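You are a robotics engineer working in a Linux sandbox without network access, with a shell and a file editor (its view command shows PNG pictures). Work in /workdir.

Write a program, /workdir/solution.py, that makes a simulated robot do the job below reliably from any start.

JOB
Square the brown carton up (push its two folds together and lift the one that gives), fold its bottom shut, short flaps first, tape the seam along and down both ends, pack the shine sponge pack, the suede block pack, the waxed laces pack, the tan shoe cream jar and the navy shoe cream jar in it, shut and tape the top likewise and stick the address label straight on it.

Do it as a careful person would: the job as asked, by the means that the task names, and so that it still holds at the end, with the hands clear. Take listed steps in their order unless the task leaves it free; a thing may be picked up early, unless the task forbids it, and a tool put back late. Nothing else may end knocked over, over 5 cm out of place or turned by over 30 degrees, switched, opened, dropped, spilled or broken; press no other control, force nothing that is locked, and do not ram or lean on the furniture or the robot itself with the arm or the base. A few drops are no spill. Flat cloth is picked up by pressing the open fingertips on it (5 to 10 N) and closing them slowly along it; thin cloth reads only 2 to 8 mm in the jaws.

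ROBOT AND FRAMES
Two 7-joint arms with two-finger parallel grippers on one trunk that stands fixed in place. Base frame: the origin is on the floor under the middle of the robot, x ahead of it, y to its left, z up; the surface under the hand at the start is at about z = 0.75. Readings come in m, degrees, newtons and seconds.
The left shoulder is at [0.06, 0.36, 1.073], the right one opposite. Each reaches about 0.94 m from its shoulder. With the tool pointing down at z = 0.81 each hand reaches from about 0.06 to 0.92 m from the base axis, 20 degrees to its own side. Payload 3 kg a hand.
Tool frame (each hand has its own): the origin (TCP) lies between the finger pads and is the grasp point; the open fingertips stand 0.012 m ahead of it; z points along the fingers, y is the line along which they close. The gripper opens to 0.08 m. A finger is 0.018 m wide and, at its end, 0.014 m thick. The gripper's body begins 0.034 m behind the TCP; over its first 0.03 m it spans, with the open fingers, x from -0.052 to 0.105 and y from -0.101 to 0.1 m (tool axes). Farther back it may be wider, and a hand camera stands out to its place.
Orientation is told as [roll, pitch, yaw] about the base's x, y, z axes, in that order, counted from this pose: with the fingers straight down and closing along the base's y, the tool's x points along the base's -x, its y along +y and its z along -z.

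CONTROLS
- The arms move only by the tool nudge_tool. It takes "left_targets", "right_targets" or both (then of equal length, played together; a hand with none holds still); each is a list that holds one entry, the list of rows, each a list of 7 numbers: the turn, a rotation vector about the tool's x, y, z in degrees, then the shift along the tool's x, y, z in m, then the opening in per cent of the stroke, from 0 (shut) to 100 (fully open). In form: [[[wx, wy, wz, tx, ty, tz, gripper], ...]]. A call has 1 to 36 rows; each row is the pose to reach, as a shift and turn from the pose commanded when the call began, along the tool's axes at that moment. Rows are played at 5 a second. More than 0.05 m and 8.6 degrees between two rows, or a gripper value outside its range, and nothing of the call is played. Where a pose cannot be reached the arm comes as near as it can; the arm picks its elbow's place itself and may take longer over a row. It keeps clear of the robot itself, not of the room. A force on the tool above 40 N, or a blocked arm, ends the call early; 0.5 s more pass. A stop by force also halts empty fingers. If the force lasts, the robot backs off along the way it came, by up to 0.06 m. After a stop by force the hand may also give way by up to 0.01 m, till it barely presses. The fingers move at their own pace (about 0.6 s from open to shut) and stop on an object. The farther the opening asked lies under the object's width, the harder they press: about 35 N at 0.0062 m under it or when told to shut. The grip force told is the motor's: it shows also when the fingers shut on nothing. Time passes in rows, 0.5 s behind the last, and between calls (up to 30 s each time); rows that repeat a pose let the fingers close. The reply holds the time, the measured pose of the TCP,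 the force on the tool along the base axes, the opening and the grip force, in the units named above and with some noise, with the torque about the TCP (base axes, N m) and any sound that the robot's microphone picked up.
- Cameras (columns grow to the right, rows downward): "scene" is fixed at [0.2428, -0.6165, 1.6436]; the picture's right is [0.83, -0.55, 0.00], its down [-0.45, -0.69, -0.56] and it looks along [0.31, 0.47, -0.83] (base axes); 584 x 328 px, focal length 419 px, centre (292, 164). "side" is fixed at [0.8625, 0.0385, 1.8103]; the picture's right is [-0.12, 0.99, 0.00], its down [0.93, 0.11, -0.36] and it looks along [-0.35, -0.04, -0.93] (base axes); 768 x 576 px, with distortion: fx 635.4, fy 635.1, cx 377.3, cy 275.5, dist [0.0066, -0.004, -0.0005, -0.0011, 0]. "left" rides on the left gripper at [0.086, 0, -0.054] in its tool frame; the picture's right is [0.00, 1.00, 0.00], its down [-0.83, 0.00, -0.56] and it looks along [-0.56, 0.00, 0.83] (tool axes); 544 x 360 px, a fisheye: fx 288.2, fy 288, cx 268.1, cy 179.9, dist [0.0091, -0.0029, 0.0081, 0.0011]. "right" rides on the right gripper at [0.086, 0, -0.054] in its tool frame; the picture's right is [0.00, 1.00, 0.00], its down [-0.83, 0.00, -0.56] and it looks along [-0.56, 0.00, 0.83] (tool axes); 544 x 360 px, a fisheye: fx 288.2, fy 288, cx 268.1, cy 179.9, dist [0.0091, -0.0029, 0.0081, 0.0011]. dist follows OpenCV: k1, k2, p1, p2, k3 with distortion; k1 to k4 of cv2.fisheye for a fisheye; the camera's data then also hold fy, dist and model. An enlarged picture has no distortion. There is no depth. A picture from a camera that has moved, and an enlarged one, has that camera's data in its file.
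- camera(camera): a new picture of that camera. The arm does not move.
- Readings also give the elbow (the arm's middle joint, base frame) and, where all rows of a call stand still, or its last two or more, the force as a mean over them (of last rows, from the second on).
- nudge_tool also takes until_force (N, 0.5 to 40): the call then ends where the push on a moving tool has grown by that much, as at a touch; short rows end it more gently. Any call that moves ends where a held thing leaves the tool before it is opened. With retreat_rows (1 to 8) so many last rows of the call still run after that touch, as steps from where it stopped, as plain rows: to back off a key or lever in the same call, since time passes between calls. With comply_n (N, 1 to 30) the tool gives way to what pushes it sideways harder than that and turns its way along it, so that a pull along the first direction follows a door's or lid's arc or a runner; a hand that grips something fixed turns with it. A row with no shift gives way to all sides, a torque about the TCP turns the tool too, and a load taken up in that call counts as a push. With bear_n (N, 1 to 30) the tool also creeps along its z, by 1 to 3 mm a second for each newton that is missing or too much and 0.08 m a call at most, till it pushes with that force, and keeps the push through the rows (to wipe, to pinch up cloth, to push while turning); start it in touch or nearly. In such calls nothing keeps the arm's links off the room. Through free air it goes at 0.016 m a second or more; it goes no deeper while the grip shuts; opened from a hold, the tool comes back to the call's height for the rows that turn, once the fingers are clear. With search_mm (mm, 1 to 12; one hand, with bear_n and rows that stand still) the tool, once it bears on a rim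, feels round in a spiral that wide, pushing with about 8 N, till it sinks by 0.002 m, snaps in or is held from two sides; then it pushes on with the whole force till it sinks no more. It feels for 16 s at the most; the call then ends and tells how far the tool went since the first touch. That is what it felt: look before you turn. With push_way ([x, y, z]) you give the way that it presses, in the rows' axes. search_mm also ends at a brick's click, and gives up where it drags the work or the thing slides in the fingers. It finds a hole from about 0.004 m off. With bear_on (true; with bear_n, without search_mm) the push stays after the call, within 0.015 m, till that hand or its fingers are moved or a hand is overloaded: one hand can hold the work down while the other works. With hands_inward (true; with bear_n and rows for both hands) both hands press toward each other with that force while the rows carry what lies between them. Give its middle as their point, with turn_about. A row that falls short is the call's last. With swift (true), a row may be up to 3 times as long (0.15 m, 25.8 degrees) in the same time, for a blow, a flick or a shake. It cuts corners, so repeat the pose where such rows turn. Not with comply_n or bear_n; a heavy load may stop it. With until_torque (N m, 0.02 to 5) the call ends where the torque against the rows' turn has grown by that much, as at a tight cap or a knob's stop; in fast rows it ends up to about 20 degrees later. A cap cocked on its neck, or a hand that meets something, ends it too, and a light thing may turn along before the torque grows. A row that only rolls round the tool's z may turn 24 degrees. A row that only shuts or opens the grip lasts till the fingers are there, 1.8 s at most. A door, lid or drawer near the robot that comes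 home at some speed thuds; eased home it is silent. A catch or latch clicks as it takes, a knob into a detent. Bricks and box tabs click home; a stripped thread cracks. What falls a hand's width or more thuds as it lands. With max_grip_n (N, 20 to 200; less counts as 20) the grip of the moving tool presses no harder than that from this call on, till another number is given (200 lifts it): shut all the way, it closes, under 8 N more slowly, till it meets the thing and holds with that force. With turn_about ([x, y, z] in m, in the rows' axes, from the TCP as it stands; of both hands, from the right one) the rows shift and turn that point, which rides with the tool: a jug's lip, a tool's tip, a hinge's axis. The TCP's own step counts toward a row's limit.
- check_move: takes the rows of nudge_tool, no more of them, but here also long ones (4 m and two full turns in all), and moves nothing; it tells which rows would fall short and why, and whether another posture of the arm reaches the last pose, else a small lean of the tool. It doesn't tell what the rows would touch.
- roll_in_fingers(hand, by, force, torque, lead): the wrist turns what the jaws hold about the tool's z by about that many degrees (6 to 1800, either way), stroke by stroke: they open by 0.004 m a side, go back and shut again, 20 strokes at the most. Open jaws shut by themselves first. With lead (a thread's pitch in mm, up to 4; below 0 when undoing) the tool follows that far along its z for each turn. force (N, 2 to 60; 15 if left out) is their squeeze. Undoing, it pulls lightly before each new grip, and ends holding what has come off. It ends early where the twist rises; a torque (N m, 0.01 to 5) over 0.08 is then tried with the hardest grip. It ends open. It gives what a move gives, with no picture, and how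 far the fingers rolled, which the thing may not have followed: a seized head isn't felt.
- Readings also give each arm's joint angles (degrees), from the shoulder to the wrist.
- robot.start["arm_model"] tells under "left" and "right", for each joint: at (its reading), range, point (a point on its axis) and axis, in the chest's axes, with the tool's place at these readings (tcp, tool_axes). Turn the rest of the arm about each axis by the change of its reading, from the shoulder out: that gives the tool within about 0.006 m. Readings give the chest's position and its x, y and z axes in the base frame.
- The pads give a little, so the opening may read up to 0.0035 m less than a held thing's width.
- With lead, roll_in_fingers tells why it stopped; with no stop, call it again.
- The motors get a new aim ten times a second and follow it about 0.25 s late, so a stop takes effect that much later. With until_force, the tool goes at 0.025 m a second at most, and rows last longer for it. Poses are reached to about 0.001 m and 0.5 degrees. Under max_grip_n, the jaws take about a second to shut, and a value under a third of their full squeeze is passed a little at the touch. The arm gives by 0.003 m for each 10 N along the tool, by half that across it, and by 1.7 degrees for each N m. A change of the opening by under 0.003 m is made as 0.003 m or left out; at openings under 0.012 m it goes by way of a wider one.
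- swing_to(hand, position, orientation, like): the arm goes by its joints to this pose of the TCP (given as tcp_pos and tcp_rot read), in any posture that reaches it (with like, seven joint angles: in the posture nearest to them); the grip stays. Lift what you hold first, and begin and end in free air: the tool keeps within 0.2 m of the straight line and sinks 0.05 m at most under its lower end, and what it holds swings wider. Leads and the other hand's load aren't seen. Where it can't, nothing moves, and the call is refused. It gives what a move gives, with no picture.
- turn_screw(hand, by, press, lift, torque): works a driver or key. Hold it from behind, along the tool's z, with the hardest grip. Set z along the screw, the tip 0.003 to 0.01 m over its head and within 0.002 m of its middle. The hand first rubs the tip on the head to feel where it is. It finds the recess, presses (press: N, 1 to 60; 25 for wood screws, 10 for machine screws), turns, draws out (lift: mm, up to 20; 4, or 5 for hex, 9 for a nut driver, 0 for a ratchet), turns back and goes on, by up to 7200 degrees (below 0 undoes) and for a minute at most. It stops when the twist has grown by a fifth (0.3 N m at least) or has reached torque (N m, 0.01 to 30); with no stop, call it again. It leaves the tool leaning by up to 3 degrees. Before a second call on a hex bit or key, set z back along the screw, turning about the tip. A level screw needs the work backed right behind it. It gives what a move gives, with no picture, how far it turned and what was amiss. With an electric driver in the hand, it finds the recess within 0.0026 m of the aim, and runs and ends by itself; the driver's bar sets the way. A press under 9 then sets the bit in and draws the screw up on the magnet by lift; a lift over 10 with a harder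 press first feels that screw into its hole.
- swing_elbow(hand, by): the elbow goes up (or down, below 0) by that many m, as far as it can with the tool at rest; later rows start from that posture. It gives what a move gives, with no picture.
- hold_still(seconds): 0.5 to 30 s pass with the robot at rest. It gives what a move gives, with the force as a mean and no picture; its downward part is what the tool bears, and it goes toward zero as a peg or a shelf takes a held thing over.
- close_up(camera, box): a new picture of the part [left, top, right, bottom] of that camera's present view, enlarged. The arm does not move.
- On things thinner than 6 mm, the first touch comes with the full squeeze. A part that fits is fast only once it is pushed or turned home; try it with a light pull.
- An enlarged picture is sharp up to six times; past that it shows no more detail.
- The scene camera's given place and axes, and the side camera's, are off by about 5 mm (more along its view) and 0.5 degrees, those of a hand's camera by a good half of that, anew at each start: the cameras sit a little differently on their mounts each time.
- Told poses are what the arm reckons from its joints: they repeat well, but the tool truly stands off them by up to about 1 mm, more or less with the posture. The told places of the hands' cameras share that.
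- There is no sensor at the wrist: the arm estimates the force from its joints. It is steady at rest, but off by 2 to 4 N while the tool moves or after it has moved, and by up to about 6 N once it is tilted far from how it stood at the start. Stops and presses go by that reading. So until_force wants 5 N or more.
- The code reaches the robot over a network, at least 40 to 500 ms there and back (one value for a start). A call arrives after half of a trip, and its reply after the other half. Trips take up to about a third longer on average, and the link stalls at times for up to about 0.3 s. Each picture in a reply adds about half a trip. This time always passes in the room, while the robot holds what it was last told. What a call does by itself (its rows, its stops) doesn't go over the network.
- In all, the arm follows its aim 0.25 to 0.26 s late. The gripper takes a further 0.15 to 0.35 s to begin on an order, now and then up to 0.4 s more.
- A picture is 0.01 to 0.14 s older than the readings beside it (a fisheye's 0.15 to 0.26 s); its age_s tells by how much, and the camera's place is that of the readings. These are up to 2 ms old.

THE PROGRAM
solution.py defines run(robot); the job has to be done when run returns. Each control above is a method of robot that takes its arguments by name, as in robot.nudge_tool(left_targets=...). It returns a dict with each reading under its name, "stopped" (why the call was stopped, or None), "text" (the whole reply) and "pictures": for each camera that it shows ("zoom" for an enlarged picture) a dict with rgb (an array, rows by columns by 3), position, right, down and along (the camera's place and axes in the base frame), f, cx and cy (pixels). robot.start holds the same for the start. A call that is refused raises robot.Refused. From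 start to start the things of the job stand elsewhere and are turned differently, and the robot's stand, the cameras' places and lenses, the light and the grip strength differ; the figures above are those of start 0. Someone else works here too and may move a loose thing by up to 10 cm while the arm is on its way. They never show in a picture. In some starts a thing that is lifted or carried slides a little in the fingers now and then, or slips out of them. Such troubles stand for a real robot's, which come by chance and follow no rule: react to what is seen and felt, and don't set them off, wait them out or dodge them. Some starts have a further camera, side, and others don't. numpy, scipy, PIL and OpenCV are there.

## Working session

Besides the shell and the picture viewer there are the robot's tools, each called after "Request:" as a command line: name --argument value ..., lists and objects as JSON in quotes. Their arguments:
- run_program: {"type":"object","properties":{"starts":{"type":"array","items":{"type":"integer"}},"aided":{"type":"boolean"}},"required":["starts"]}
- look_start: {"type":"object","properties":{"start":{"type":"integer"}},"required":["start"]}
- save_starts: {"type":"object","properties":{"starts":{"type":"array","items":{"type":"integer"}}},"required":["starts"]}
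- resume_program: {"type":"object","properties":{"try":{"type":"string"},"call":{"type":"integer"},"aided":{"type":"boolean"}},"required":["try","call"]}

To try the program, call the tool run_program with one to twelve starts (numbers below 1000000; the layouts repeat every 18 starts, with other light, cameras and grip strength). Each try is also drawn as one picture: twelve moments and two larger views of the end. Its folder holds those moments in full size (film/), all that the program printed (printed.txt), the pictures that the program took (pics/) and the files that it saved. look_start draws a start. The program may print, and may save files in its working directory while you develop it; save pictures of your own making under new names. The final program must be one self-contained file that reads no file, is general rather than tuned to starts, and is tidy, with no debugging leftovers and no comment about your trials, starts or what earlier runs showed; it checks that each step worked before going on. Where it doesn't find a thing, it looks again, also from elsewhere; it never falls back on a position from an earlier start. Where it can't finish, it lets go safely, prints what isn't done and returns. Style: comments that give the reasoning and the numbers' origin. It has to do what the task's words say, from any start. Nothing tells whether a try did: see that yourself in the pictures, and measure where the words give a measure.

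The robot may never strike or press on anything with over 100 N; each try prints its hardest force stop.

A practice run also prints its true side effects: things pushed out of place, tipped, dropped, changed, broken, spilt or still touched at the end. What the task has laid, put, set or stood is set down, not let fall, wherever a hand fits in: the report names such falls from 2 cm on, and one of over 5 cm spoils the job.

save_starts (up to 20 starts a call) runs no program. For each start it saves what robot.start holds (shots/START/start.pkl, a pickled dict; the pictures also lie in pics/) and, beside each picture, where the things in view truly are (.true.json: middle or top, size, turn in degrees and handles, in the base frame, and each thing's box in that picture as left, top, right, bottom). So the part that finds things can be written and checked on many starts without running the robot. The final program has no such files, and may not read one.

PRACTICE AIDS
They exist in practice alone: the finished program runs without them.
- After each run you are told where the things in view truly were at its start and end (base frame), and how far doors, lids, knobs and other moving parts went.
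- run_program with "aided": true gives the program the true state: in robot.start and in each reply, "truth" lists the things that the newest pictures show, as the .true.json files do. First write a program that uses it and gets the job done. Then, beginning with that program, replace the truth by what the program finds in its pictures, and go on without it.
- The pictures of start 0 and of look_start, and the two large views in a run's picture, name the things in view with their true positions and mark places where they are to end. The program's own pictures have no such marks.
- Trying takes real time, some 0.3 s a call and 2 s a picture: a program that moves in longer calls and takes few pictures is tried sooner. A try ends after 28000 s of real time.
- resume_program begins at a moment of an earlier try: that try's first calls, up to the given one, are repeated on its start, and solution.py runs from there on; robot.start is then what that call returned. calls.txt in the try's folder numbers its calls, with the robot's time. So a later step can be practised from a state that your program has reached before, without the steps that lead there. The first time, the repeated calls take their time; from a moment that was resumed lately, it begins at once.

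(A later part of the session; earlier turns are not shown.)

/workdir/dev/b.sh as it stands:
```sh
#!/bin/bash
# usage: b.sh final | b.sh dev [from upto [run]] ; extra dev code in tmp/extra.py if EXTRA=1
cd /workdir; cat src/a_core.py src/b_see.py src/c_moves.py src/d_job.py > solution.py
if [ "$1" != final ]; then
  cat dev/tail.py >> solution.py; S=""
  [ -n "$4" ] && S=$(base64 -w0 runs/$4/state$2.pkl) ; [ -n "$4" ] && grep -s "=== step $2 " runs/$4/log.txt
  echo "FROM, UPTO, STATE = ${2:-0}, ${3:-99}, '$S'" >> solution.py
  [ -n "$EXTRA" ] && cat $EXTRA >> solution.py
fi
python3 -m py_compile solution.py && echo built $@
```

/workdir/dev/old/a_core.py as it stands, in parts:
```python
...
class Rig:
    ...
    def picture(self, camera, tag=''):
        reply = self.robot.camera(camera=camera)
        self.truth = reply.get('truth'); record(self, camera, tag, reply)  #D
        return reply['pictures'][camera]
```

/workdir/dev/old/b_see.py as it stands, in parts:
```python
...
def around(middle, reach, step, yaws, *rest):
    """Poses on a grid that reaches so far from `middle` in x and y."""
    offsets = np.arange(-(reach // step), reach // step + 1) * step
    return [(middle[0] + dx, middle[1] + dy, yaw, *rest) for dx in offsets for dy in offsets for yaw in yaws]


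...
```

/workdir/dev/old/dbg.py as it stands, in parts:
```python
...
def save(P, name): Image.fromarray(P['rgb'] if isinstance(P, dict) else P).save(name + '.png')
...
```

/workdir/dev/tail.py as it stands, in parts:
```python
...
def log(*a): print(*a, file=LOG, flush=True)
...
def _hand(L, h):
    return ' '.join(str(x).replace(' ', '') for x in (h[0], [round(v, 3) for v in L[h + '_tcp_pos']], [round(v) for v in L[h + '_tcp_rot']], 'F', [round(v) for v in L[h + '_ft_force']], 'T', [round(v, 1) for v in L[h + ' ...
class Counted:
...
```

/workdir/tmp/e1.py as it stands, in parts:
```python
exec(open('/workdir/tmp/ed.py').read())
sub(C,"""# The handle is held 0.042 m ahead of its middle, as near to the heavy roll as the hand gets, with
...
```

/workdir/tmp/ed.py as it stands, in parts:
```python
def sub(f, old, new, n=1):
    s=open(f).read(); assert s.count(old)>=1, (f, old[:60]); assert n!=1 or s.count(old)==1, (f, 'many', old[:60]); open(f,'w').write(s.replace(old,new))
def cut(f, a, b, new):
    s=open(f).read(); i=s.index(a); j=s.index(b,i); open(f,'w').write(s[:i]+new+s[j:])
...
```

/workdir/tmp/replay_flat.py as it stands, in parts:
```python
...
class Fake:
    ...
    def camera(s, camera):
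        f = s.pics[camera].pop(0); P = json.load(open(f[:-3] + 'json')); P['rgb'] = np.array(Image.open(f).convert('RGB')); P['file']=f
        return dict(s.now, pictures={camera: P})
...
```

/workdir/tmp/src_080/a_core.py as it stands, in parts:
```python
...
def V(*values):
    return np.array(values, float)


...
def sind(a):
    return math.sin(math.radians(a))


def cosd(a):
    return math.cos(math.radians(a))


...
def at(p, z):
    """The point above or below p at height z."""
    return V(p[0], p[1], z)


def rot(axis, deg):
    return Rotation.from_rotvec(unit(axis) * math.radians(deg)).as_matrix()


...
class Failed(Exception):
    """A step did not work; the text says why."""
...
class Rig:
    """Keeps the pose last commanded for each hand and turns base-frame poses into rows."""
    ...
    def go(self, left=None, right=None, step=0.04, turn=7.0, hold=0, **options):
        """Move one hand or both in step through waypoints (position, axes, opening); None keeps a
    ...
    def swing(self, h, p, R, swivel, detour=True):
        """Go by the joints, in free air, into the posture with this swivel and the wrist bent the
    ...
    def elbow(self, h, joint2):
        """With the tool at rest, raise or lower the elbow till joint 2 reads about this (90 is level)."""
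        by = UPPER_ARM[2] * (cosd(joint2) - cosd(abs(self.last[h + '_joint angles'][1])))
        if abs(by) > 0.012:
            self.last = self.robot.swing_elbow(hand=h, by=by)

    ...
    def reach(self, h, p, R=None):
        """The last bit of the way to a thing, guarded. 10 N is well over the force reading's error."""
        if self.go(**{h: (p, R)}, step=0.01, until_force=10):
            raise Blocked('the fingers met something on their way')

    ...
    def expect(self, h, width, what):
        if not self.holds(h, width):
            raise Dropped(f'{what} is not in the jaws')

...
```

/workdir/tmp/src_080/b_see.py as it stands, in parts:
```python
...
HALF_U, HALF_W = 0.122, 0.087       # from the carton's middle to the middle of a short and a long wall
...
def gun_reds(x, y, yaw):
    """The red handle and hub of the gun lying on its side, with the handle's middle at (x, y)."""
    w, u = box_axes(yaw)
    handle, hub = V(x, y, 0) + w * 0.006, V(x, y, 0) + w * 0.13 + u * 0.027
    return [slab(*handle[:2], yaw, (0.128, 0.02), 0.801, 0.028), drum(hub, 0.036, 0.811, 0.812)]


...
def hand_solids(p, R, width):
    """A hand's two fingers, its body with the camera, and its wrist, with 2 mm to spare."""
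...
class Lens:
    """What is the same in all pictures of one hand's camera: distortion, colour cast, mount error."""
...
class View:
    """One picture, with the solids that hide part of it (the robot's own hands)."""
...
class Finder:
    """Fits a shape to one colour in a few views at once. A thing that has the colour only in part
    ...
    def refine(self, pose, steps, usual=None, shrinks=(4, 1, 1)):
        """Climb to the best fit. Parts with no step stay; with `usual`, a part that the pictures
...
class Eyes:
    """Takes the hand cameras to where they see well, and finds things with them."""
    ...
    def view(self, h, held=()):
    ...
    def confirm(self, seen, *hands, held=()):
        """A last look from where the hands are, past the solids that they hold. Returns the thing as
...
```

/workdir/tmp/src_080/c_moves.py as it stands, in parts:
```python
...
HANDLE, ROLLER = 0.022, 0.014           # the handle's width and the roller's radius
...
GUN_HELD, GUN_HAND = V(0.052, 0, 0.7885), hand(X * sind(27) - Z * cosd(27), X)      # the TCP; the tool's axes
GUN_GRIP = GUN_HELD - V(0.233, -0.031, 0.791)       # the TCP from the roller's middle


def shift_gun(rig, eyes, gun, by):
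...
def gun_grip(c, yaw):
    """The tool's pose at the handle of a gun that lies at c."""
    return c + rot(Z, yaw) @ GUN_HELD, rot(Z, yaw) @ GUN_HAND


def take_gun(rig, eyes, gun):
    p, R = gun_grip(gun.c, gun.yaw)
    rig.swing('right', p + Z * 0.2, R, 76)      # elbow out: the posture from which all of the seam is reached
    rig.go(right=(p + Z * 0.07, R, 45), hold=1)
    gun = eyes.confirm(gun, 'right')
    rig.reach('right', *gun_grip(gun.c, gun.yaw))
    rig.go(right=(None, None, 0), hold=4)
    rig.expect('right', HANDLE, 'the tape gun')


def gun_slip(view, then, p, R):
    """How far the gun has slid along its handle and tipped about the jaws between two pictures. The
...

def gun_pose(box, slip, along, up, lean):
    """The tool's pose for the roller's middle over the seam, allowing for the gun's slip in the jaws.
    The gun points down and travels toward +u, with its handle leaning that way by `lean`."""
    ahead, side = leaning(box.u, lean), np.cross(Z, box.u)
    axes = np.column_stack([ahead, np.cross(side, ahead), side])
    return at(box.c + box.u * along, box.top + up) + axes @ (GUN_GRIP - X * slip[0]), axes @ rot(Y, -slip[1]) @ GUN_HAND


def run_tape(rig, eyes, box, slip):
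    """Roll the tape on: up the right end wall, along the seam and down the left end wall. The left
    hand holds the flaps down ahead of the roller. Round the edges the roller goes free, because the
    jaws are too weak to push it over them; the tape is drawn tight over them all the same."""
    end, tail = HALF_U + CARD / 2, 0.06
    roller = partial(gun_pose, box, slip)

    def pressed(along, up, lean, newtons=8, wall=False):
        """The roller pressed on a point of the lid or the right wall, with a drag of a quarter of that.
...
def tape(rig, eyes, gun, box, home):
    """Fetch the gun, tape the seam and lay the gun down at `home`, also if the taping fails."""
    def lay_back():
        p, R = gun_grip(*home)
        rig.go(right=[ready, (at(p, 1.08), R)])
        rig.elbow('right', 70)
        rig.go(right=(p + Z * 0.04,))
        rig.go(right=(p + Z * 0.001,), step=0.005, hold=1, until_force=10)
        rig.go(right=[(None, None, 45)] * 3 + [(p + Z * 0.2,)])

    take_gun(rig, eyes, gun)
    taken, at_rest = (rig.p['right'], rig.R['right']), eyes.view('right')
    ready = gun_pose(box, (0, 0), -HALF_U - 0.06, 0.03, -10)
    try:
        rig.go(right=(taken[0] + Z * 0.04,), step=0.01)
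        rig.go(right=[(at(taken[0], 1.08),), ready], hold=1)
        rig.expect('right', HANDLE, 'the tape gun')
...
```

View /workdir/tmp/a.png

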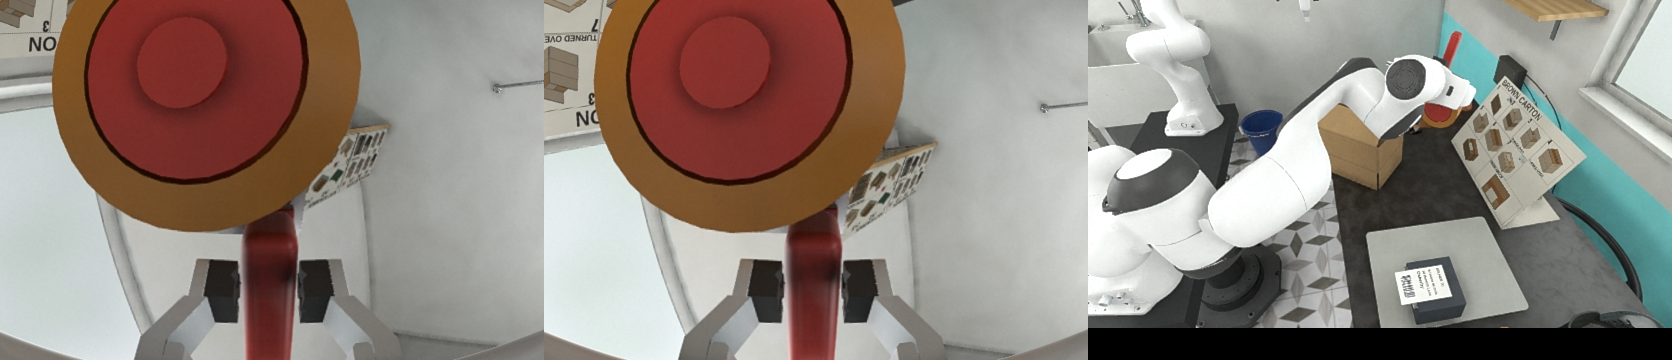

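```bash
cd /workdir; cat > tmp/g1.py <<'EOF'
import sys, glob, json, pickle, os
from PIL import Image
for f in ('a_core', 'b_see', 'c_moves', 'd_job'): exec(compile(open(f'/workdir/src/{f}.py').read(), f, 'exec'))
def load(f):
    P = json.load(open(f[:-3] + 'json')); P['rgb'] = np.array(Image.open(f).convert('RGB')); return P
def tool(P):
    A = np.column_stack([P['right'], P['down'], P['along']]); A = Rotation.from_matrix(A).as_matrix()
    C = np.column_stack([(0, 1, 0), (-cosd(34), 0, -sind(34)), (-sind(34), 0, cosd(34))])
    R = A @ C.T
    return V(*P['position']) - R @ Eyes.CAMERA_AT, R
def slips(run):
    d = f'/workdir/runs/{run}/pics'
    F = [f for f in sorted(glob.glob(d + '/*_right.png')) if '/000_' not in f]
    lens = Lens(load(F[0])); out = []
    for a, b in zip(F, F[1:]):
        Pa, Pb = load(a), load(b)
        p, R = tool(Pa)
        if not (abs(p[2] - 0.7885) < 0.003 and abs(R[2, 2] + cosd(27)) < 0.02): continue
        hide = hand_solids(p, R, 0.022)[:3]
        lying = R @ GUN_HAND.T
        def shape(slide, tip, sink):
            return [p + (solid - GUN_HELD + X * slide - Z * sink) @ (lying @ rot(Y, tip)).T for solid in gun_reds(0, 0, 0)]
        va, vb = View(Pa, lens, hide), View(dict(Pa, rgb=Pb['rgb']), lens, hide)
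        r3 = [Finder([v], 'red', shape).refine((0, 0, 0), (0.005, 4, 0.005)) for v in (va, vb)]
        out.append((os.path.basename(a), np.round(gun_slip(vb, va, p, R), 4), np.round(r3[0], 4), np.round(r3[1] - r3[0], 4)))
    return out
for run in sys.argv[1:]:
    for o in slips(run): print(run, *o, flush=True)
EOF
python3 tmp/g1.py $(cd runs; ls -d 080_* 079_* 070_*) 2>&1 | tee tmp/gunslips.txt
```

```text
070_start146 171_right.png [-1.000e-04  1.044e-01] [ 0.0094 -1.9875  0.0049] [-2.1000e-03  5.7886e+00 -8.1000e-03]
070_start146 405_right.png [-0.     -0.0968] [ 0.0097 -3.002   0.0065] [-1.2000e-03  3.7606e+00 -5.2000e-03]
070_start147 172_right.png [0.     0.0269] [ 0.0116 -3.8331  0.0102] [-2.0000e-03  7.2679e+00 -9.9000e-03]
070_start147 421_right.png [0.    2.209] [ 0.0125 -3.7167  0.0105] [-2.50000e-03  1.05407e+01 -1.15000e-02]
070_start148 172_right.png [-2.0000e-04  2.0252e+00] [0.012  0.2891 0.003 ] [-1.2000e-03  5.0249e+00 -4.3000e-03]
070_start148 406_right.png [-4.0000e-04  2.8098e+00] [ 0.0133 -3.9085  0.0088] [-4.50000e-03  1.30677e+01 -1.45000e-02]
070_start149 171_right.png [-1.000e-04  6.881e-01] [ 1.160e-02 -2.202e+00  1.200e-03] [-8.0000e-04  2.1003e+00 -2.2000e-03]
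070_start149 404_right.png [-0.      0.5848] [ 1.1400e-02 -3.1551e+00  2.1000e-03] [-1.200e-03  3.207e+00 -3.800e-03]
070_start150 171_right.png [-1.000e-04  5.598e-01] [ 0.0095  1.6563 -0.0053] [ 2.4000e-03 -5.3333e+00  8.2000e-03]
070_start150 404_right.png [-2.000e-04  4.855e-01] [ 0.0097  1.3785 -0.0047] [ 3.000e-04 -5.993e-01  2.100e-03]
070_start151 172_right.png [-4.0000e-04  2.2195e+00] [ 0.0134 -3.7174  0.0115] [-3.20000e-03  1.18064e+01 -1.38000e-02]
070_start151 406_right.png [-2.0000e-04  2.7097e+00] [ 1.0100e-02  5.3602e+00 -1.4000e-03] [0.0009 0.4637 0.0026]
070_start152 172_right.png [-2.00e-04 -4.39e-01] [ 0.0108 -3.9735  0.0124] [-0.      0.1951 -0.0003]
070_start152 406_right.png [-3.000e-04  3.275e-01] [ 0.0107 -3.9667  0.0124] [-3.20000e-03  1.06728e+01 -1.46000e-02]
070_start153 172_right.png [ 2.000e-04 -2.472e-01] [ 0.0108 -3.7366  0.0047] [-2.1000e-03  5.4367e+00 -7.3000e-03]
070_start153 405_right.png [-0.0002  0.1747] [ 0.0111 -3.6595  0.0044] [-1.4000e-03  4.2766e+00 -5.6000e-03]
070_start154 171_right.png [-3.0000e-04  2.6125e+00] [ 0.0083  2.89   -0.0042] [0.0006 0.454  0.0036]
070_start155 171_right.png [-2.0000e-04  2.1585e+00] [ 0.0109 -1.4284  0.0022] [-1.9000e-03  6.3301e+00 -5.8000e-03]
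070_start155 405_right.png [-4.0000e-04  2.0398e+00] [ 0.0122 -3.3271  0.0047] [-4.10000e-03  1.09865e+01 -1.24000e-02]
070_start155 456_right.png [-4.0000e-04  2.6343e+00] [ 0.0109 -0.846   0.0014] [-2.3000e-03  6.7982e+00 -6.3000e-03]
070_start155 506_right.png [-1.0000e-04  3.4705e+00] [ 0.012  -3.9085  0.0068] [-3.80000e-03  1.23346e+01 -1.21000e-02]
070_start155 556_right.png [-1.0000e-04  2.8142e+00] [ 0.0115 -3.1238  0.0055] [-3.40000e-03  1.06598e+01 -1.08000e-02]
070_start156 173_right.png [-0.      0.1135] [ 1.2200e-02  5.3341e+00 -2.7000e-03] [-7.0000e-04  1.6119e+00 -1.9000e-03]
070_start156 445_right.png [-0.0003  0.2719] [0.0135 1.0419 0.0028] [-2.5000e-03  6.2572e+00 -8.1000e-03]
070_start157 187_right.png [-1.000e-04  2.299e-01] [ 0.0119 -4.2811  0.0078] [-1.1000e-03  2.7472e+00 -3.7000e-03]
070_start157 440_right.png [-0.0002 -0.0991] [ 0.0117 -4.3239  0.0086] [-0.0004 -0.1873  0.0003]
079_start158 172_right.png [-0.      0.5551] [0.0016 0.747  0.002 ] [-5.0000e-04  2.3399e+00 -2.9000e-03]
079_start158 407_right.png [1.000e-04 2.558e-01] [ 0.0018 -0.0355  0.0024] [-7.0000e-04  2.8728e+00 -3.4000e-03]
079_start159 172_right.png [1.000e-04 3.813e-01] [-0.0011 -0.0973 -0.0067] [-5.000e-04  1.134e+00 -9.000e-04]
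079_start159 408_right.png [0.     0.3385] [-0.0016  0.4796 -0.0073] [-1.0e-04  6.4e-01 -5.0e-04]
079_start160 172_right.png [ 0.0001 -0.0012] [ 0.0021 -1.438   0.0015] [-3.0000e-04  1.0916e+00 -1.5000e-03]
079_start160 408_right.png [-0.0002  0.0318] [ 0.0031 -1.8866  0.0019] [-1.000e-04  5.367e-01 -1.300e-03]
079_start161 173_right.png [-3.000e-04  5.383e-01] [-8.000e-04  1.914e+00 -8.300e-03] [-5.0000e-04  1.7906e+00 -1.4000e-03]
079_start161 429_right.png [0.    0.343] [-4.000e-04  4.871e-01 -6.800e-03] [-9.0000e-04  2.3011e+00 -2.5000e-03]
079_start162 172_right.png [0.0002 0.0678] [ 5.000e-04 -1.704e+00  3.200e-03] [-0.     -0.0363  0.0004]
079_start162 408_right.png [2.000e-04 5.521e-01] [ 1.7000e-03 -2.7729e+00  4.6000e-03] [ 1.000e-04  4.838e-01 -1.000e-04]
079_start163 172_right.png [0.0001 0.0683] [ 2.5000e-03 -2.2741e+00  1.2000e-03] [-3.0000e-04  1.0024e+00 -1.1000e-03]
079_start163 409_right.png [ 0.    -0.105] [ 2.7000e-03 -2.2926e+00  9.0000e-04] [-5.0000e-04  1.6773e+00 -2.0000e-03]
079_start164 172_right.png [ 0.0005 -0.0923] [ 5.0000e-04  3.8065e+00 -7.0000e-03] [-3.000e-04  5.966e-01 -8.000e-04]
079_start164 408_right.png [1.000e-04 1.682e-01] [ 2.0000e-04  2.8262e+00 -5.9000e-03] [-4.0000e-04  1.2707e+00 -1.7000e-03]
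079_start165 172_right.png [0.047  6.3005] [-9.0000e-04 -1.6897e+00  1.6000e-03] [ 0.4146 -6.1763  0.4466]
079_start165 203_right.png [1.000e-04 3.526e-01] [-6.0000e-04 -1.6713e+00  1.8000e-03] [ 1.000e-04  1.508e-01 -1.000e-04]
079_start165 436_right.png [0.0004 0.1239] [-7.0000e-04 -1.6426e+00  2.0000e-03] [-2.0000e-04  1.5022e+00 -1.8000e-03]
079_start166 172_right.png [0.0002 0.1164] [ 0.0026 -1.968   0.004 ] [ 2.000e-04 -6.372e-01  9.000e-04]
079_start166 409_right.png [-0.     -0.1168] [ 1.1000e-03 -1.9811e+00  4.2000e-03] [ 1.000e-04  3.241e-01 -4.000e-04]
079_start167 172_right.png [1.000e-04 2.751e-01] [ 0.0022 -1.3149 -0.0015] [-4.0000e-04  1.6867e+00 -1.9000e-03]
079_start167 407_right.png [-1.00e-04  7.77e-01] [ 2.5000e-03 -1.2851e+00 -5.0000e-04] [0.00e+00 6.37e-01 1.00e-04]
079_start168 172_right.png [0.0002 0.038 ] [ 0.004  -1.3292  0.0015] [ 2.000e-04 -5.048e-01  1.000e-03]
079_start168 408_right.png [-0.      0.0498] [ 0.0032 -1.5382  0.0019] [-0.      0.831  -0.0009]
079_start169 172_right.png [1.000e-04 5.513e-01] [ 0.     -2.383   0.0042] [0.000e+00 3.908e-01 1.000e-04]
079_start169 409_right.png [1.000e-04 5.851e-01] [-2.000e-04 -2.378e+00  4.800e-03] [3.000e-04 3.029e-01 5.000e-04]
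080_start170 173_right.png [ 0.0001 -0.0159] [ 6.000e-04  9.116e-01 -4.900e-03] [-1.1000e-03  2.8764e+00 -3.5000e-03]
080_start170 409_right.png [0.0002 0.163 ] [ 0.0014  0.3222 -0.0038] [-1.6000e-03  3.6588e+00 -4.5000e-03]
080_start171 174_right.png [-0.0002  0.1119] [-0.0016 -1.5942 -0.0027] [-6.0000e-04  1.3035e+00 -1.9000e-03]
080_start171 409_right.png [0.0001 0.0137] [-0.002  -1.3897 -0.0034] [-5.0000e-04  1.2018e+00 -1.5000e-03]
080_start172 174_right.png [0.0003 0.1244] [ 0.0021  1.3445 -0.0057] [-1.0000e-03  2.2207e+00 -2.5000e-03]
080_start172 430_right.png [ 0.0413 11.423 ] [ 0.0022  0.9815 -0.0049] [4.075000e-01 1.267031e+02 9.680000e-02]
080_start172 449_right.png [-3.00e-04  3.91e-01] [ 0.0029 -0.1284 -0.0034] [-2.0000e-04  1.3609e+00 -2.0000e-03]
080_start173 173_right.png [-0.      0.5602] [ 1.100e-03 -3.335e+00  7.100e-03] [-0.000e+00  7.147e-01 -3.000e-04]
080_start173 409_right.png [3.000e-04 6.697e-01] [ 4.0000e-04 -3.1004e+00  6.8000e-03] [ 1.0000e-04  1.5735e+00 -1.4000e-03]
080_start174 172_right.png [1.000e-04 3.513e-01] [ 4.0000e-04  1.9894e+00 -1.5100e-02] [-4.000e-04  8.938e-01 -4.000e-04]
080_start174 407_right.png [0.     0.2496] [ 8.0000e-04  1.5892e+00 -1.4600e-02] [-3.0000e-04  1.0848e+00 -1.0000e-03]
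080_start175 174_right.png [1.000e-04 2.258e-01] [-0.0002  0.1568 -0.0021] [ 0.0002 -0.1048  0.0005]
080_start175 446_right.png [ 0.0002 -0.0264] [ 1.000e-04 -4.056e-01 -1.400e-03] [-2.000e-04  8.394e-01 -1.100e-03]
080_start176 172_right.png [1.000e-04 6.901e-01] [ 4.600e-03 -5.981e-01  2.000e-04] [-4.0000e-04  2.1158e+00 -2.0000e-03]
080_start176 423_right.png [0.     0.5557] [ 0.005  -1.4786  0.0016] [-7.0000e-04  2.8886e+00 -3.3000e-03]
080_start177 174_right.png [ 0.     -0.0729] [ 4.000e-04  5.587e-01 -3.400e-03] [-1.000e-04  6.716e-01 -7.000e-04]
080_start177 429_right.png [-0.      0.0804] [ 0.001   0.7201 -0.0036] [-5.000e-04  1.553e+00 -1.900e-03]
080_start178 174_right.png [-2.30000e-03  1.60207e+01] [-5.000e-04 -7.496e-01 -1.200e-03] [-1.4000e-03 -5.1317e+00  3.2300e-02]
080_start179 174_right.png [-1.000e-04  4.038e-01] [ 9.0000e-04 -1.5689e+00  6.7000e-03] [ 0.000e+00  8.148e-01 -8.000e-04]
080_start179 429_right.png [0.     0.1628] [ 5.0000e-04 -1.6851e+00  7.1000e-03] [ 1.000e-04  4.458e-01 -3.000e-04]
080_start180 188_right.png [0.0001 0.0696] [-1.000e-04  3.033e-01 -3.800e-03] [-1.2000e-03  3.0997e+00 -4.0000e-03]
080_start180 423_right.png [ 0.    -0.004] [-5.000e-04  7.396e-01 -4.700e-03] [-7.0000e-04  2.0571e+00 -2.7000e-03]
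080_start184 174_right.png [-0.    0.09] [ 4.0000e-04 -2.1915e+00  4.4000e-03] [-6.0000e-04  1.3991e+00 -1.9000e-03]
080_start184 426_right.png [0.0002 0.1369] [-2.000e-04 -2.346e+00  3.600e-03] [-5.0000e-04  1.5628e+00 -2.0000e-03]
```

```bash
cd /workdir; cat > tmp/extra.py <<'EOF'
def run(robot):
    r = Counted(robot); NOW['n'] = 140
    rig = Rig(r); eyes = Eyes(rig)
    log('start', _hand(robot.start, 'right'))
    rig.g['right'] = 0
    p, R = rig.p['right'].copy(), rig.R['right'].copy()
    try:
        eyes.view('right')
        r.camera(camera='scene')
        rig.go(right=(at(p, 1.08), R)); eyes.view('right')
    except Failed as e: log('failed', e)
    r.camera(camera='scene')
EOF
EXTRA=tmp/extra.py dev/b.sh dev
```

```text
built dev
```

Request:
resume_program --try "080_start178" --call 140

```text
start 178: the program ran to its end; ended at 324 s after 5 calls; force stops 0; side effects: gun is still touched; picture: runs/082_start178/film.png
truly, at the start (base frame, m): brown carton middle [0.678, -0.051, 0.752], turned -93.0 degrees; shine sponge pack middle [0.762, 0.186, 0.777], turned -89.0 degrees; brown carton inside top [0.633, -0.048, 0.838], turned -93.0 degrees; suede block pack middle [0.749, 0.29, 0.772], turned 7.0 degrees; waxed laces pack middle [0.66, 0.135, 0.77], turned 4.0 degrees; tan shoe cream jar middle [0.629, 0.291, 0.779], turned -86.0 degrees; navy shoe cream jar middle [0.635, 0.211, 0.779], turned -86.0 degrees; address label middle [0.724, -0.565, 0.834], turned -93.0 degrees; brown carton back bottom flap middle [0.574, -0.215, 0.762], turned to 0.0 degrees (shut 90.0, open 0.0); brown carton back wall middle [0.668, -0.221, 0.762], turned to 178.0 degrees (shut 90.0, open 0.0); order board middle [0.702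, 0.221, 0.754], turned -86.0 degrees; brown carton left bottom flap middle [0.59, -0.011, 0.759], turned to 0.0 degrees (shut 90.0, open 0.0); brown carton front bottom flap middle [0.584, -0.046, 0.752], turned to 0.0 degrees (shut 90.0, open 0.0); brown carton back top flap middle [0.762, -0.226, 0.762], turned to 0.0 degrees (shut 90.0, open 0.0); brown carton left wall middle [0.68, -0.016, 0.759], turned to 2.0 degrees (shut 90.0, open 0.0); brown carton front top flap middle [0.771, -0.056, 0.752], turned to 0.0 degrees (shut 90.0, open 0.0)
truly, at the end (base frame, m): brown carton middle [0.606, -0.11, 0.886], turned -41.0 degrees; shine sponge pack middle [0.762, 0.186, 0.777], turned -89.0 degrees; brown carton inside top [0.663, -0.045, 0.931], turned -41.0 degrees; suede block pack middle [0.749, 0.29, 0.772], turned 7.0 degrees; waxed laces pack middle [0.66, 0.135, 0.77], turned 4.0 degrees; tan shoe cream jar middle [0.629, 0.291, 0.779], turned -86.0 degrees; navy shoe cream jar middle [0.635, 0.211, 0.779], turned -86.0 degrees; address label middle [0.724, -0.565, 0.834], turned -93.0 degrees; red tape gun middle [0.794, -0.385, 1.035], turned -2.0 degrees; label feeder middle [0.75, -0.566, 0.796], turned -93.0 degrees; brown carton right wall middle [0.757, -0.125, 0.886], turned to 88.8 degrees (shut 90.0, open 0.0); brown carton right bottom flap middle [0.724, -0.096, 0.933], turned to 90.0 degrees (shut 90.0, open 0.0); tape gun board middle [0.803, -0.496, 0.754], turned -93.0 degrees; brown carton front bottom flap middle [0.627, -0.087, 0.967], turned to 46.8 degrees (shut 90.0, open 0.0); brown carton right top flap middle [0.756, -0.125, 0.797], turned to 0.4 degrees (shut 90.0, open 0.0); brown carton back bottom flap middle [0.701, -0.006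, 0.965], turned to 49.1 degrees (shut 90.0, open 0.0)
truly, parts that move: brown carton back bottom flap turns from 90 (shut) to 0 (open) degrees: 0 at the start, -3 to 86.6 on the way, 49.1 at the end; brown carton back wall turns from 90 (shut) to 0 (open) degrees: 178 at the start, 45 to 178 on the way, 91.2 at the end; brown carton left bottom flap turns from 90 (shut) to 0 (open) degrees: 0 at the start, -0.6 to 148.6 on the way, 88.5 at the end; brown carton front bottom flap turns from 90 (shut) to 0 (open) degrees: 0 at the start, 0 to 83.3 on the way, 46.8 at the end; brown carton back top flap turns from 90 (shut) to 0 (open) degrees: 0 at the start, -0.1 to 1.3 on the way, 0.5 at the end; brown carton left wall turns from 90 (shut) to 0 (open) degrees: 2 at the start, 2 to 135 on the way, 88.8 at the end; brown carton front top flap turns from 90 (shut) to 0 (open) degrees: 0 at the start, 0 to 2.1 on the way, 1.6 at the end; brown carton left top flap turns from 90 (shut) to 0 (open) degrees: 0 at the start, -0.3 to 0.3 on the way, -0.2 at the end
```

```bash
cd /workdir; cat runs/082_start178/log.txt; python3 - <<'EOF'
from PIL import Image
import glob
P=sorted(glob.glob('/workdir/runs/082_start178/pics/*.png'))
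P=[p for p in P if p.endswith('right.png')][-2:]+[p for p in P if p.endswith('scene.png')][-2:]
print(P)
out=Image.new('RGB',(584*2,720))
for i,p in enumerate(P):
    a=Image.open(p); out.paste(a,(i%2*584,i//2*360))
out.save('/workdir/tmp/a.png')
EOF
```

```text
start r [0.766,-0.399,0.829] [0,27,178] F [1,2,-4] T [-0.2,0.2,0.1] w 0.0216 q [-63,79,72,102,-104,51,-132]
[141] pic right run:1917 
[142] pic scene run:1918 
[143] nudge run:1919 t=323.3   | r [0.764,-0.4,1.08] [0,26,178] F [-1,2,-6] T [-0.2,0.2,-0.0] w 0.0216 q [-68,66,94,100,-82,68,-141]
[144] pic right run:1919 
[145] pic scene run:1921 
['/workdir/runs/082_start178/pics/177_right.png', '/workdir/runs/082_start178/pics/180_right.png', '/workdir/runs/082_start178/pics/178_scene.png', '/workdir/runs/082_start178/pics/181_scene.png']
```

View /workdir/tmp/a.png

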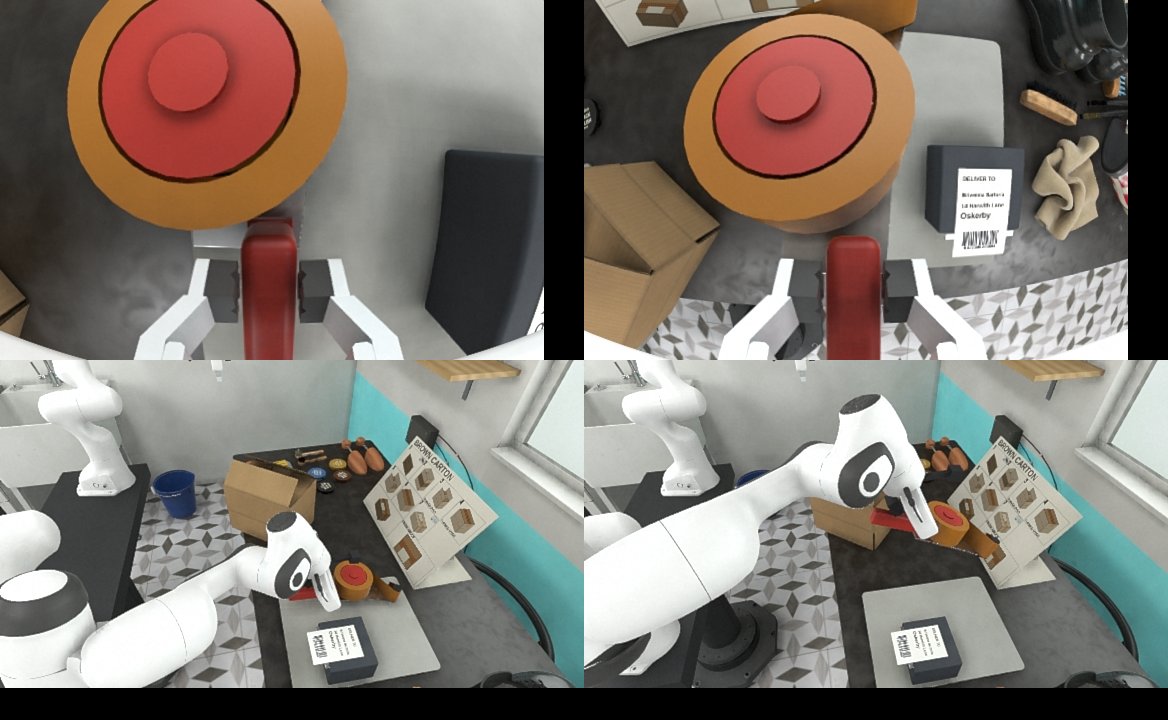

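```bash
cd /workdir; cat > tmp/around.py <<'EOF'
import sys, glob, os
# around.py RUN FIRST LAST : calls with durations, and the pictures of the camera calls among them
run, a, b = sys.argv[1], int(sys.argv[2]), int(sys.argv[3])
L=[l.split() for l in open(f'/workdir/runs/{run}/calls.txt') if l[0].isdigit()]
P=[os.path.basename(p)[:-4] for p in sorted(glob.glob(f'/workdir/runs/{run}/pics/*.png')) if '/000_' not in p]
k=0; out=[]; t=0
for l in L:
    n=int(l[0]); name=l[3]
    if name=='camera': name=P[k]; k+=1
    if a<=n<=b: out.append(f'{n}:{name.replace("nudge_tool","n").replace("swing_to","s")}({float(l[1])-t:.1f})')
    t=float(l[1])
print(run,' '.join(out))
EOF
python3 tmp/around.py 080_start170 226 250
python3 tmp/around.py 080_start172 226 258
python3 tmp/around.py 080_start175 242 290
python3 tmp/around.py 080_start176 286 314
python3 tmp/around.py 080_start177 258 290
python3 tmp/around.py 080_start179 274 304
python3 tmp/around.py 080_start184 239 268
python3 tmp/around.py 080_start180 24 52
```

```text
080_start170 226:269_left(0.6) 227:s(3.8) 228:n(1.9) 229:272_left(0.6) 230:n(3.3) 231:n(2.6) 232:n(1.6) 233:n(4.9) 234:278_left(0.7) 235:n(2.5) 236:n(5.3) 237:n(1.9) 238:n(1.6) 239:n(2.0) 240:284_left(0.6) 241:s(3.0) 242:286_left(0.6) 243:s(1.8) 244:n(1.9) 245:289_left(0.7) 246:n(3.2) 247:n(2.8) 248:n(1.5) 249:n(3.8) 250:295_left(0.6)
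080_start172 226:270_left(0.6) 227:s(3.5) 228:n(1.9) 229:273_left(0.6) 230:n(3.3) 231:n(2.7) 232:n(1.7) 233:n(2.5) 234:n(2.6) 235:s(2.1) 236:s(2.3) 237:282_left(0.6) 238:283_right(0.7) 239:s(2.9) 240:s(3.1) 241:286_left(0.6) 242:s(2.7) 243:288_left(0.8) 244:s(3.2) 245:290_left(0.6) 246:s(3.2) 247:n(1.9) 248:293_left(0.7) 249:n(3.2) 250:n(2.9) 251:n(1.5) 252:n(4.1) 253:299_left(0.6) 254:n(2.5) 255:n(5.3) 256:n(1.9) 257:n(1.5) 258:n(1.9)
080_start175 242:287_left(0.7) 243:s(2.0) 244:n(1.9) 245:290_left(0.7) 246:n(3.3) 247:n(2.8) 248:n(1.9) 249:n(2.7) 250:n(3.2) 251:s(2.8) 252:s(1.7) 253:299_left(0.6) 254:300_right(0.8) 255:s(2.4) 256:s(3.2) 257:303_left(0.6) 258:s(3.4) 259:305_left(0.7) 260:s(3.3) 261:307_left(0.7) 262:s(5.3) 263:n(2.0) 264:311_left(0.7) 265:n(3.1) 266:s(2.0) 267:s(1.7) 268:315_left(0.6) 269:316_right(0.9) 270:s(2.4) 271:s(3.3) 272:319_left(0.7) 273:s(2.6) 274:321_left(0.7) 275:s(4.0) 276:323_left(0.7) 277:s(5.7) 278:n(2.0) 279:327_left(0.6) 280:n(3.3) 281:n(3.0) 282:n(1.6) 283:n(7.1) 284:332_left(0.6) 285:n(2.8) 286:n(3.5) 287:n(2.0) 288:n(1.6) 289:n(1.7) 290:338_left(0.7)
080_start176 286:n(1.6) 287:333_left(0.5) 288:s(4.6) 289:335_left(0.5) 290:s(3.0) 291:n(1.6) 292:339_left(0.5) 293:n(2.6) 294:s(1.7) 295:s(1.6) 296:343_left(0.5) 297:344_right(0.5) 298:s(2.2) 299:s(2.6) 300:347_left(0.5) 301:s(2.1) 302:349_left(0.5) 303:s(3.1) 304:351_left(0.5) 305:s(4.2) 306:n(1.6) 307:354_left(0.5) 308:n(3.0) 309:n(2.4) 310:n(1.4) 311:n(5.1) 312:360_left(0.5) 313:n(2.3) 314:n(3.2)
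080_start177 258:304_left(0.5) 259:s(5.4) 260:n(1.8) 261:308_left(0.4) 262:n(3.0) 263:n(3.7) 264:n(1.8) 265:n(3.5) 266:s(4.0) 267:s(2.2) 268:315_left(0.5) 269:316_right(0.4) 270:s(2.7) 271:s(3.0) 272:319_left(0.4) 273:s(2.5) 274:321_left(0.4) 275:s(3.0) 276:324_left(0.5) 277:s(4.6) 278:n(1.8) 279:327_left(0.4) 280:n(3.0) 281:n(2.8) 282:n(1.3) 283:n(3.2) 284:332_left(0.5) 285:n(2.4) 286:n(2.0) 287:n(1.5) 288:n(1.3) 289:n(1.6) 290:338_left(0.4)
080_start179 274:322_left(0.5) 275:s(3.1) 276:n(1.6) 277:325_left(0.5) 278:n(3.1) 279:n(4.2) 280:n(1.8) 281:n(3.2) 282:s(2.3) 283:s(2.2) 284:332_left(0.5) 285:333_right(0.6) 286:s(2.7) 287:s(3.0) 288:336_left(0.5) 289:s(3.2) 290:339_left(0.5) 291:s(3.2) 292:341_left(0.5) 293:s(4.3) 294:n(1.6) 295:344_left(0.5) 296:n(3.1) 297:n(2.8) 298:n(1.4) 299:n(5.3) 300:349_left(0.5) 301:n(2.5) 302:n(4.2) 303:n(1.8) 304:n(1.4)
080_start184 239:n(1.8) 240:285_left(0.4) 241:s(3.5) 242:287_left(0.5) 243:s(1.5) 244:n(1.7) 245:290_left(0.5) 246:n(2.8) 247:s(2.2) 248:s(2.4) 249:295_left(0.4) 250:296_right(0.5) 251:s(2.9) 252:s(2.9) 253:299_left(0.5) 254:s(3.4) 255:301_left(0.5) 256:s(3.1) 257:303_left(0.4) 258:s(5.1) 259:n(1.8) 260:306_left(0.5) 261:n(2.9) 262:n(2.8) 263:n(1.4) 264:n(4.3) 265:312_left(0.4) 266:n(3.2) 267:n(3.4) 268:n(1.5)
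080_start180 24:s(5.5) 25:s(2.2) 26:s(2.4) 27:034_left(0.6) 28:036_right(0.6) 29:s(3.5) 30:s(2.3) 31:n(2.6) 32:041_left(0.5) 33:042_right(0.7) 34:n(1.6) 35:n(2.4) 36:n(2.7) 37:n(1.4) 38:s(2.9) 39:s(2.6) 40:052_left(0.6) 41:053_right(0.6) 42:s(2.5) 43:s(2.2) 44:n(1.7) 45:058_left(0.5) 46:059_right(0.6) 47:n(3.0) 48:n(3.0) 49:n(1.7) 50:n(3.6) 51:n(3.6) 52:s(1.7)
```

```bash
cd /workdir; cat > tmp/m2.py <<'EOF'
import sys
from PIL import Image, ImageDraw
# m2.py COLS SCALE RUN:pic,pic ...
cols, sc = int(sys.argv[1]), float(sys.argv[2]); cells=[]
for a in sys.argv[3:]:
    run, pics = a.split(':'); cells += [(run, p) for p in pics.split(',')]
w,h=int(544*sc),int(360*sc)
out=Image.new('RGB',(w*cols,h*((len(cells)+cols-1)//cols)))
for i,(run,n) in enumerate(cells):
    im=Image.open(f'/workdir/runs/{run}/pics/{n}.png').convert('RGB').resize((w,h),Image.LANCZOS)
    ImageDraw.Draw(im).text((5,5),run[-3:]+' '+n,fill=(255,255,0)); out.paste(im,(i%cols*w,i//cols*h))
out.save('/workdir/tmp/a.png')
EOF
python3 tmp/m2.py 4 0.75 080_start172:270_left,273_left,288_left,293_left 080_start175:287_left,290_left,305_left,311_left 080_start177:304_left,308_left,321_left,327_left 080_start179:322_left,325_left,339_left,344_left
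```

```text
(no output)
```

View /workdir/tmp/a.png

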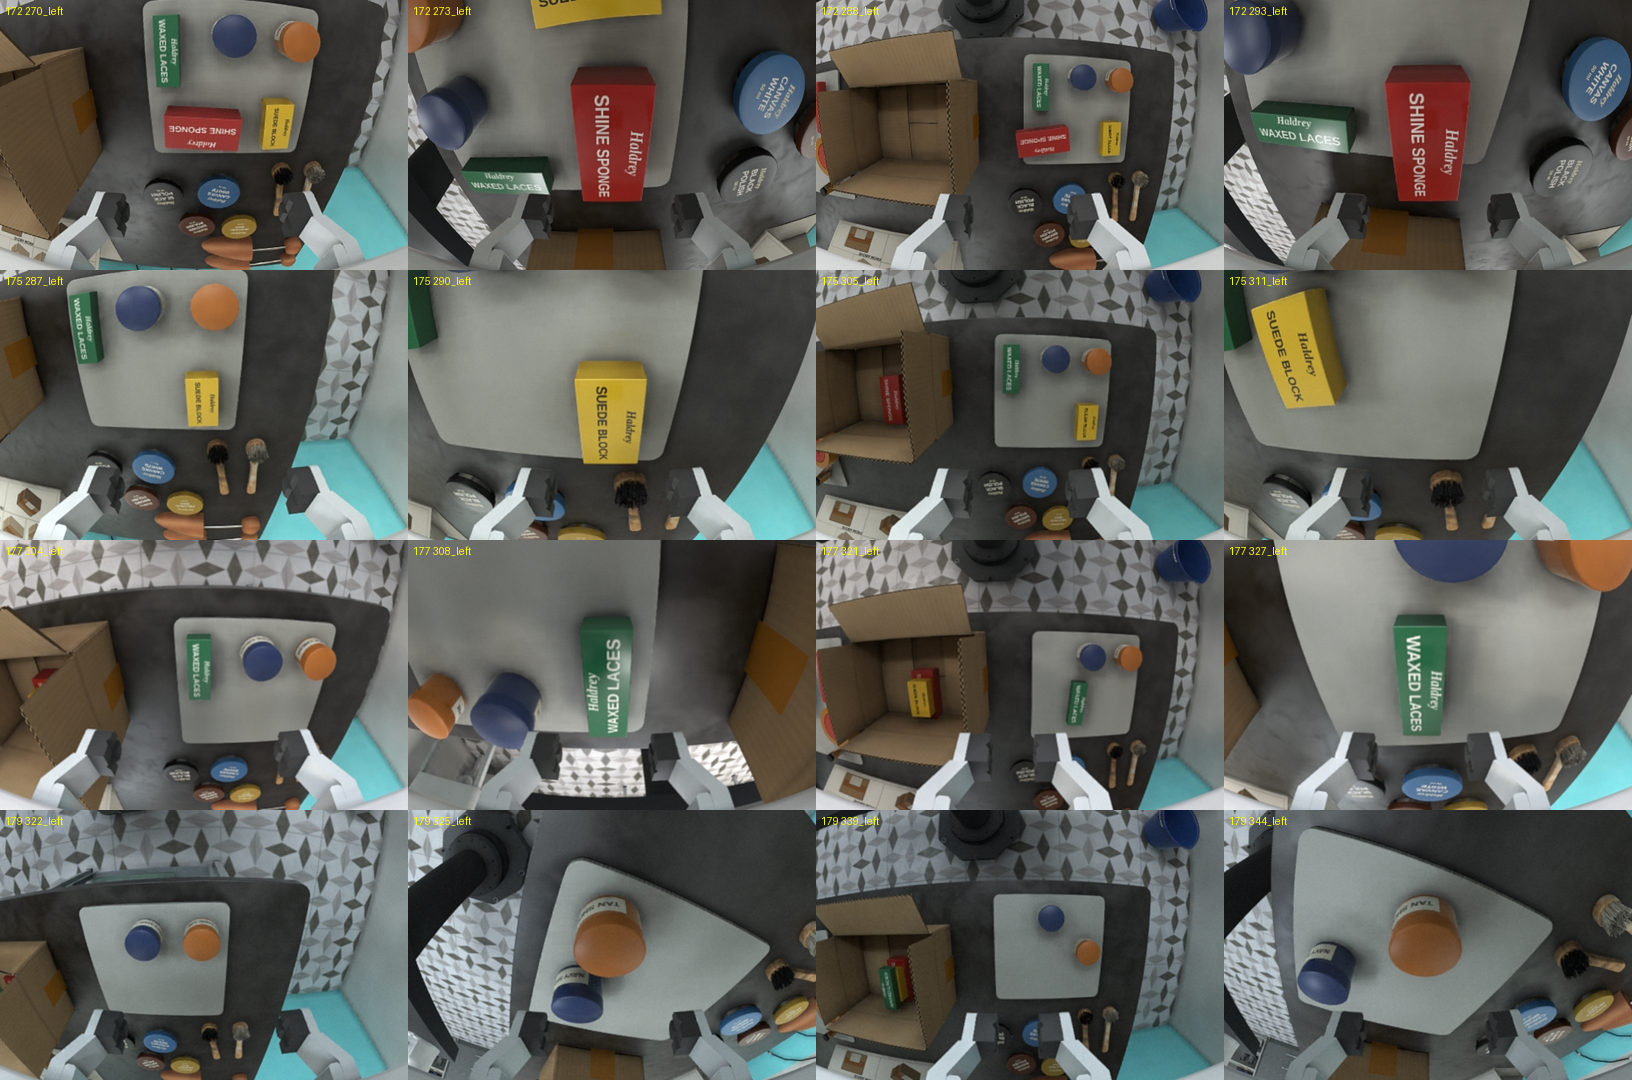

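```bash
cd /workdir; python3 tmp/around.py 079_start165 133 165;  python3 tmp/around.py 080_start172 368 400; python3 tmp/around.py 079_start161 226 240
```

```text
079_start165 133:s(4.8) 134:n(1.6) 135:169_right(0.5) 136:n(3.5) 137:n(2.0) 138:172_right(0.5) 139:n(1.4) 140:n(1.3) 141:n(1.8) 142:n(2.0) 143:s(3.7) 144:s(1.8) 145:180_left(0.5) 146:181_right(0.6) 147:s(3.2) 148:183_right(0.6) 149:s(1.9) 150:s(3.8) 151:186_right(0.5) 152:s(1.5) 153:n(1.4) 154:189_right(0.6) 155:n(3.9) 156:n(1.8) 157:n(1.8) 158:n(2.7) 159:s(1.5) 160:196_right(0.6) 161:s(5.1) 162:n(1.6) 163:199_right(0.5) 164:n(3.4) 165:n(2.0)
080_start172 368:420_right(0.7) 369:s(2.5) 370:s(2.0) 371:424_right(0.6) 372:s(5.1) 373:n(1.7) 374:427_right(0.7) 375:n(3.8) 376:n(2.1) 377:430_right(0.6) 378:n(1.5) 379:n(2.0) 380:n(3.1) 381:s(3.8) 382:s(1.9) 383:436_left(0.6) 384:437_right(0.7) 385:s(3.5) 386:439_right(0.6) 387:s(2.7) 388:s(4.0) 389:442_right(0.6) 390:s(5.2) 391:n(1.7) 392:446_right(0.6) 393:n(3.7) 394:n(2.1) 395:449_right(0.6) 396:n(1.8) 397:n(6.9) 398:452_right(0.6) 399:s(2.3) 400:n(2.3)
079_start161 226:s(3.5) 227:n(1.9) 228:272_left(0.5) 229:n(3.2) 230:n(2.5) 231:n(1.6) 232:n(2.0) 233:n(3.0) 234:s(2.3) 235:s(1.7) 236:281_left(0.5) 237:282_right(0.7) 238:s(3.0) 239:s(3.1) 240:285_left(0.6)
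```

```bash
cd /workdir; cat > tmp/e6.py <<'EOF'
exec(open('/workdir/tmp/ed.py').read())
cut(C, "def take_gun(rig, eyes, gun):", "def gun_pose(box, slip", '''def gun_slip(rig, eyes, then, p, R):
    """How far the gun has slid along its handle and tipped about the jaws since the picture `then`,
    which was taken with the tool at p, R. The camera rides with the tool, so a new picture is fitted
    as if it were taken from there too. A handle that slides toward the fingertips reads as tipped."""
    lying = R @ GUN_HAND.T

    def shape(slide, tip):
        return [p + (solid - GUN_HELD + X * slide) @ (lying @ rot(Y, tip)).T for solid in gun_reds(0, 0, 0)]

    rig.expect('right', HANDLE, 'the tape gun')
    now = View(dict(then.picture, rgb=eyes.view('right').picture['rgb']), then.lens, then.hiding)
    before, after = (Finder([view], 'red', shape).refine((0, 0), (0.005, 4)) for view in (then, now))
    return after - before


def lay_gun(rig, p):
    """From straight above the pose in which it is let go."""
    rig.go(right=(p + Z * 0.04,))
    rig.go(right=(p + Z * 0.001,), step=0.005, hold=1, until_force=10)
    rig.go(right=[(None, None, 45)] * 3 + [(p + Z * 0.2,)])


def take_gun(rig, eyes, gun):
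    """Grip the gun and lift it over the carton's height. Returns the function that tells its slip."""
    p, R = gun_grip(gun.c, gun.yaw)
    rig.swing('right', p + Z * 0.2, R, 76)      # elbow out: the posture from which all of the seam is reached
    rig.go(right=(p + Z * 0.07, R, 45), hold=1)
    gun = eyes.confirm(gun, 'right')
    p, R = gun_grip(gun.c, gun.yaw)
    rig.reach('right', p, R)
    rig.go(right=(None, None, 0), hold=4)
    rig.expect('right', HANDLE, 'the tape gun')
    slip = partial(gun_slip, rig, eyes, eyes.view('right'), p, R)
    for z, step in ((p[2] + 0.04, 0.01), (GUN_CARRY_Z, 0.04)):
        rig.go(right=(at(p, z),), step=step)
        # A sound hold gives by half of this at most; a worse one would not last through the work.
        if np.any(abs(slip()) > (0.007, 6)):
            lay_gun(rig, p)
            raise Failed('the tape gun has slipped in the jaws')
    return slip


''')
sub(C, "GUN_GRIP = GUN_HELD - V(0.233, -0.031, 0.791)       # the TCP from the roller's middle\n",
 "GUN_GRIP = GUN_HELD - V(0.233, -0.031, 0.791)       # the TCP from the roller's middle\nGUN_CARRY_Z = 1.08      # the TCP's height with the level gun over the half shut flaps\n")
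cut(C, "    def lay_back():\n        p, R = gun_grip(*home)", "        run_tape(rig, eyes, box, slip)", '''    def lay_back():
        p, R = gun_grip(*home)
        rig.go(right=[ready, (at(p, GUN_CARRY_Z), R)])
        rig.elbow('right', 70)
        lay_gun(rig, p)

    see_slip = take_gun(rig, eyes, gun)
    ready = gun_pose(box, (0, 0), -HALF_U - 0.06, 0.03, -10)
    try:
        rig.go(right=ready, hold=1)
        slip = see_slip()
        if np.any(abs(slip) > (0.015, 10)):     # more would take the wrist out of its range
            raise Failed('the tape gun has slipped in the jaws')
''')
EOF
python3 tmp/e6.py; sed -n '/^def tape(/,/^# ----/p' src/c_moves.py; dev/b.sh dev 5 5 080_start178
```

```text
def tape(rig, eyes, gun, box, home):
    """Fetch the gun, tape the seam and lay the gun down at `home`, also if the taping fails."""
    def lay_back():
        p, R = gun_grip(*home)
        rig.go(right=[ready, (at(p, GUN_CARRY_Z), R)])
        rig.elbow('right', 70)
        lay_gun(rig, p)

    see_slip = take_gun(rig, eyes, gun)
    ready = gun_pose(box, (0, 0), -HALF_U - 0.06, 0.03, -10)
    try:
        rig.go(right=ready, hold=1)
        slip = see_slip()
        if np.any(abs(slip) > (0.015, 10)):     # more would take the wrist out of its range
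            raise Failed('the tape gun has slipped in the jaws')
        run_tape(rig, eyes, box, slip)
    except Dropped:
        raise
    except Failed:
        rig.rise('left')
        rig.park('left')
        rig.go(right=(rig.p['right'] + Z * 0.1,), step=0.02)
        lay_back()
        raise
    lay_back()


# ---------------------------------------------------------------------------------------------
built dev 5 5 080_start178
```

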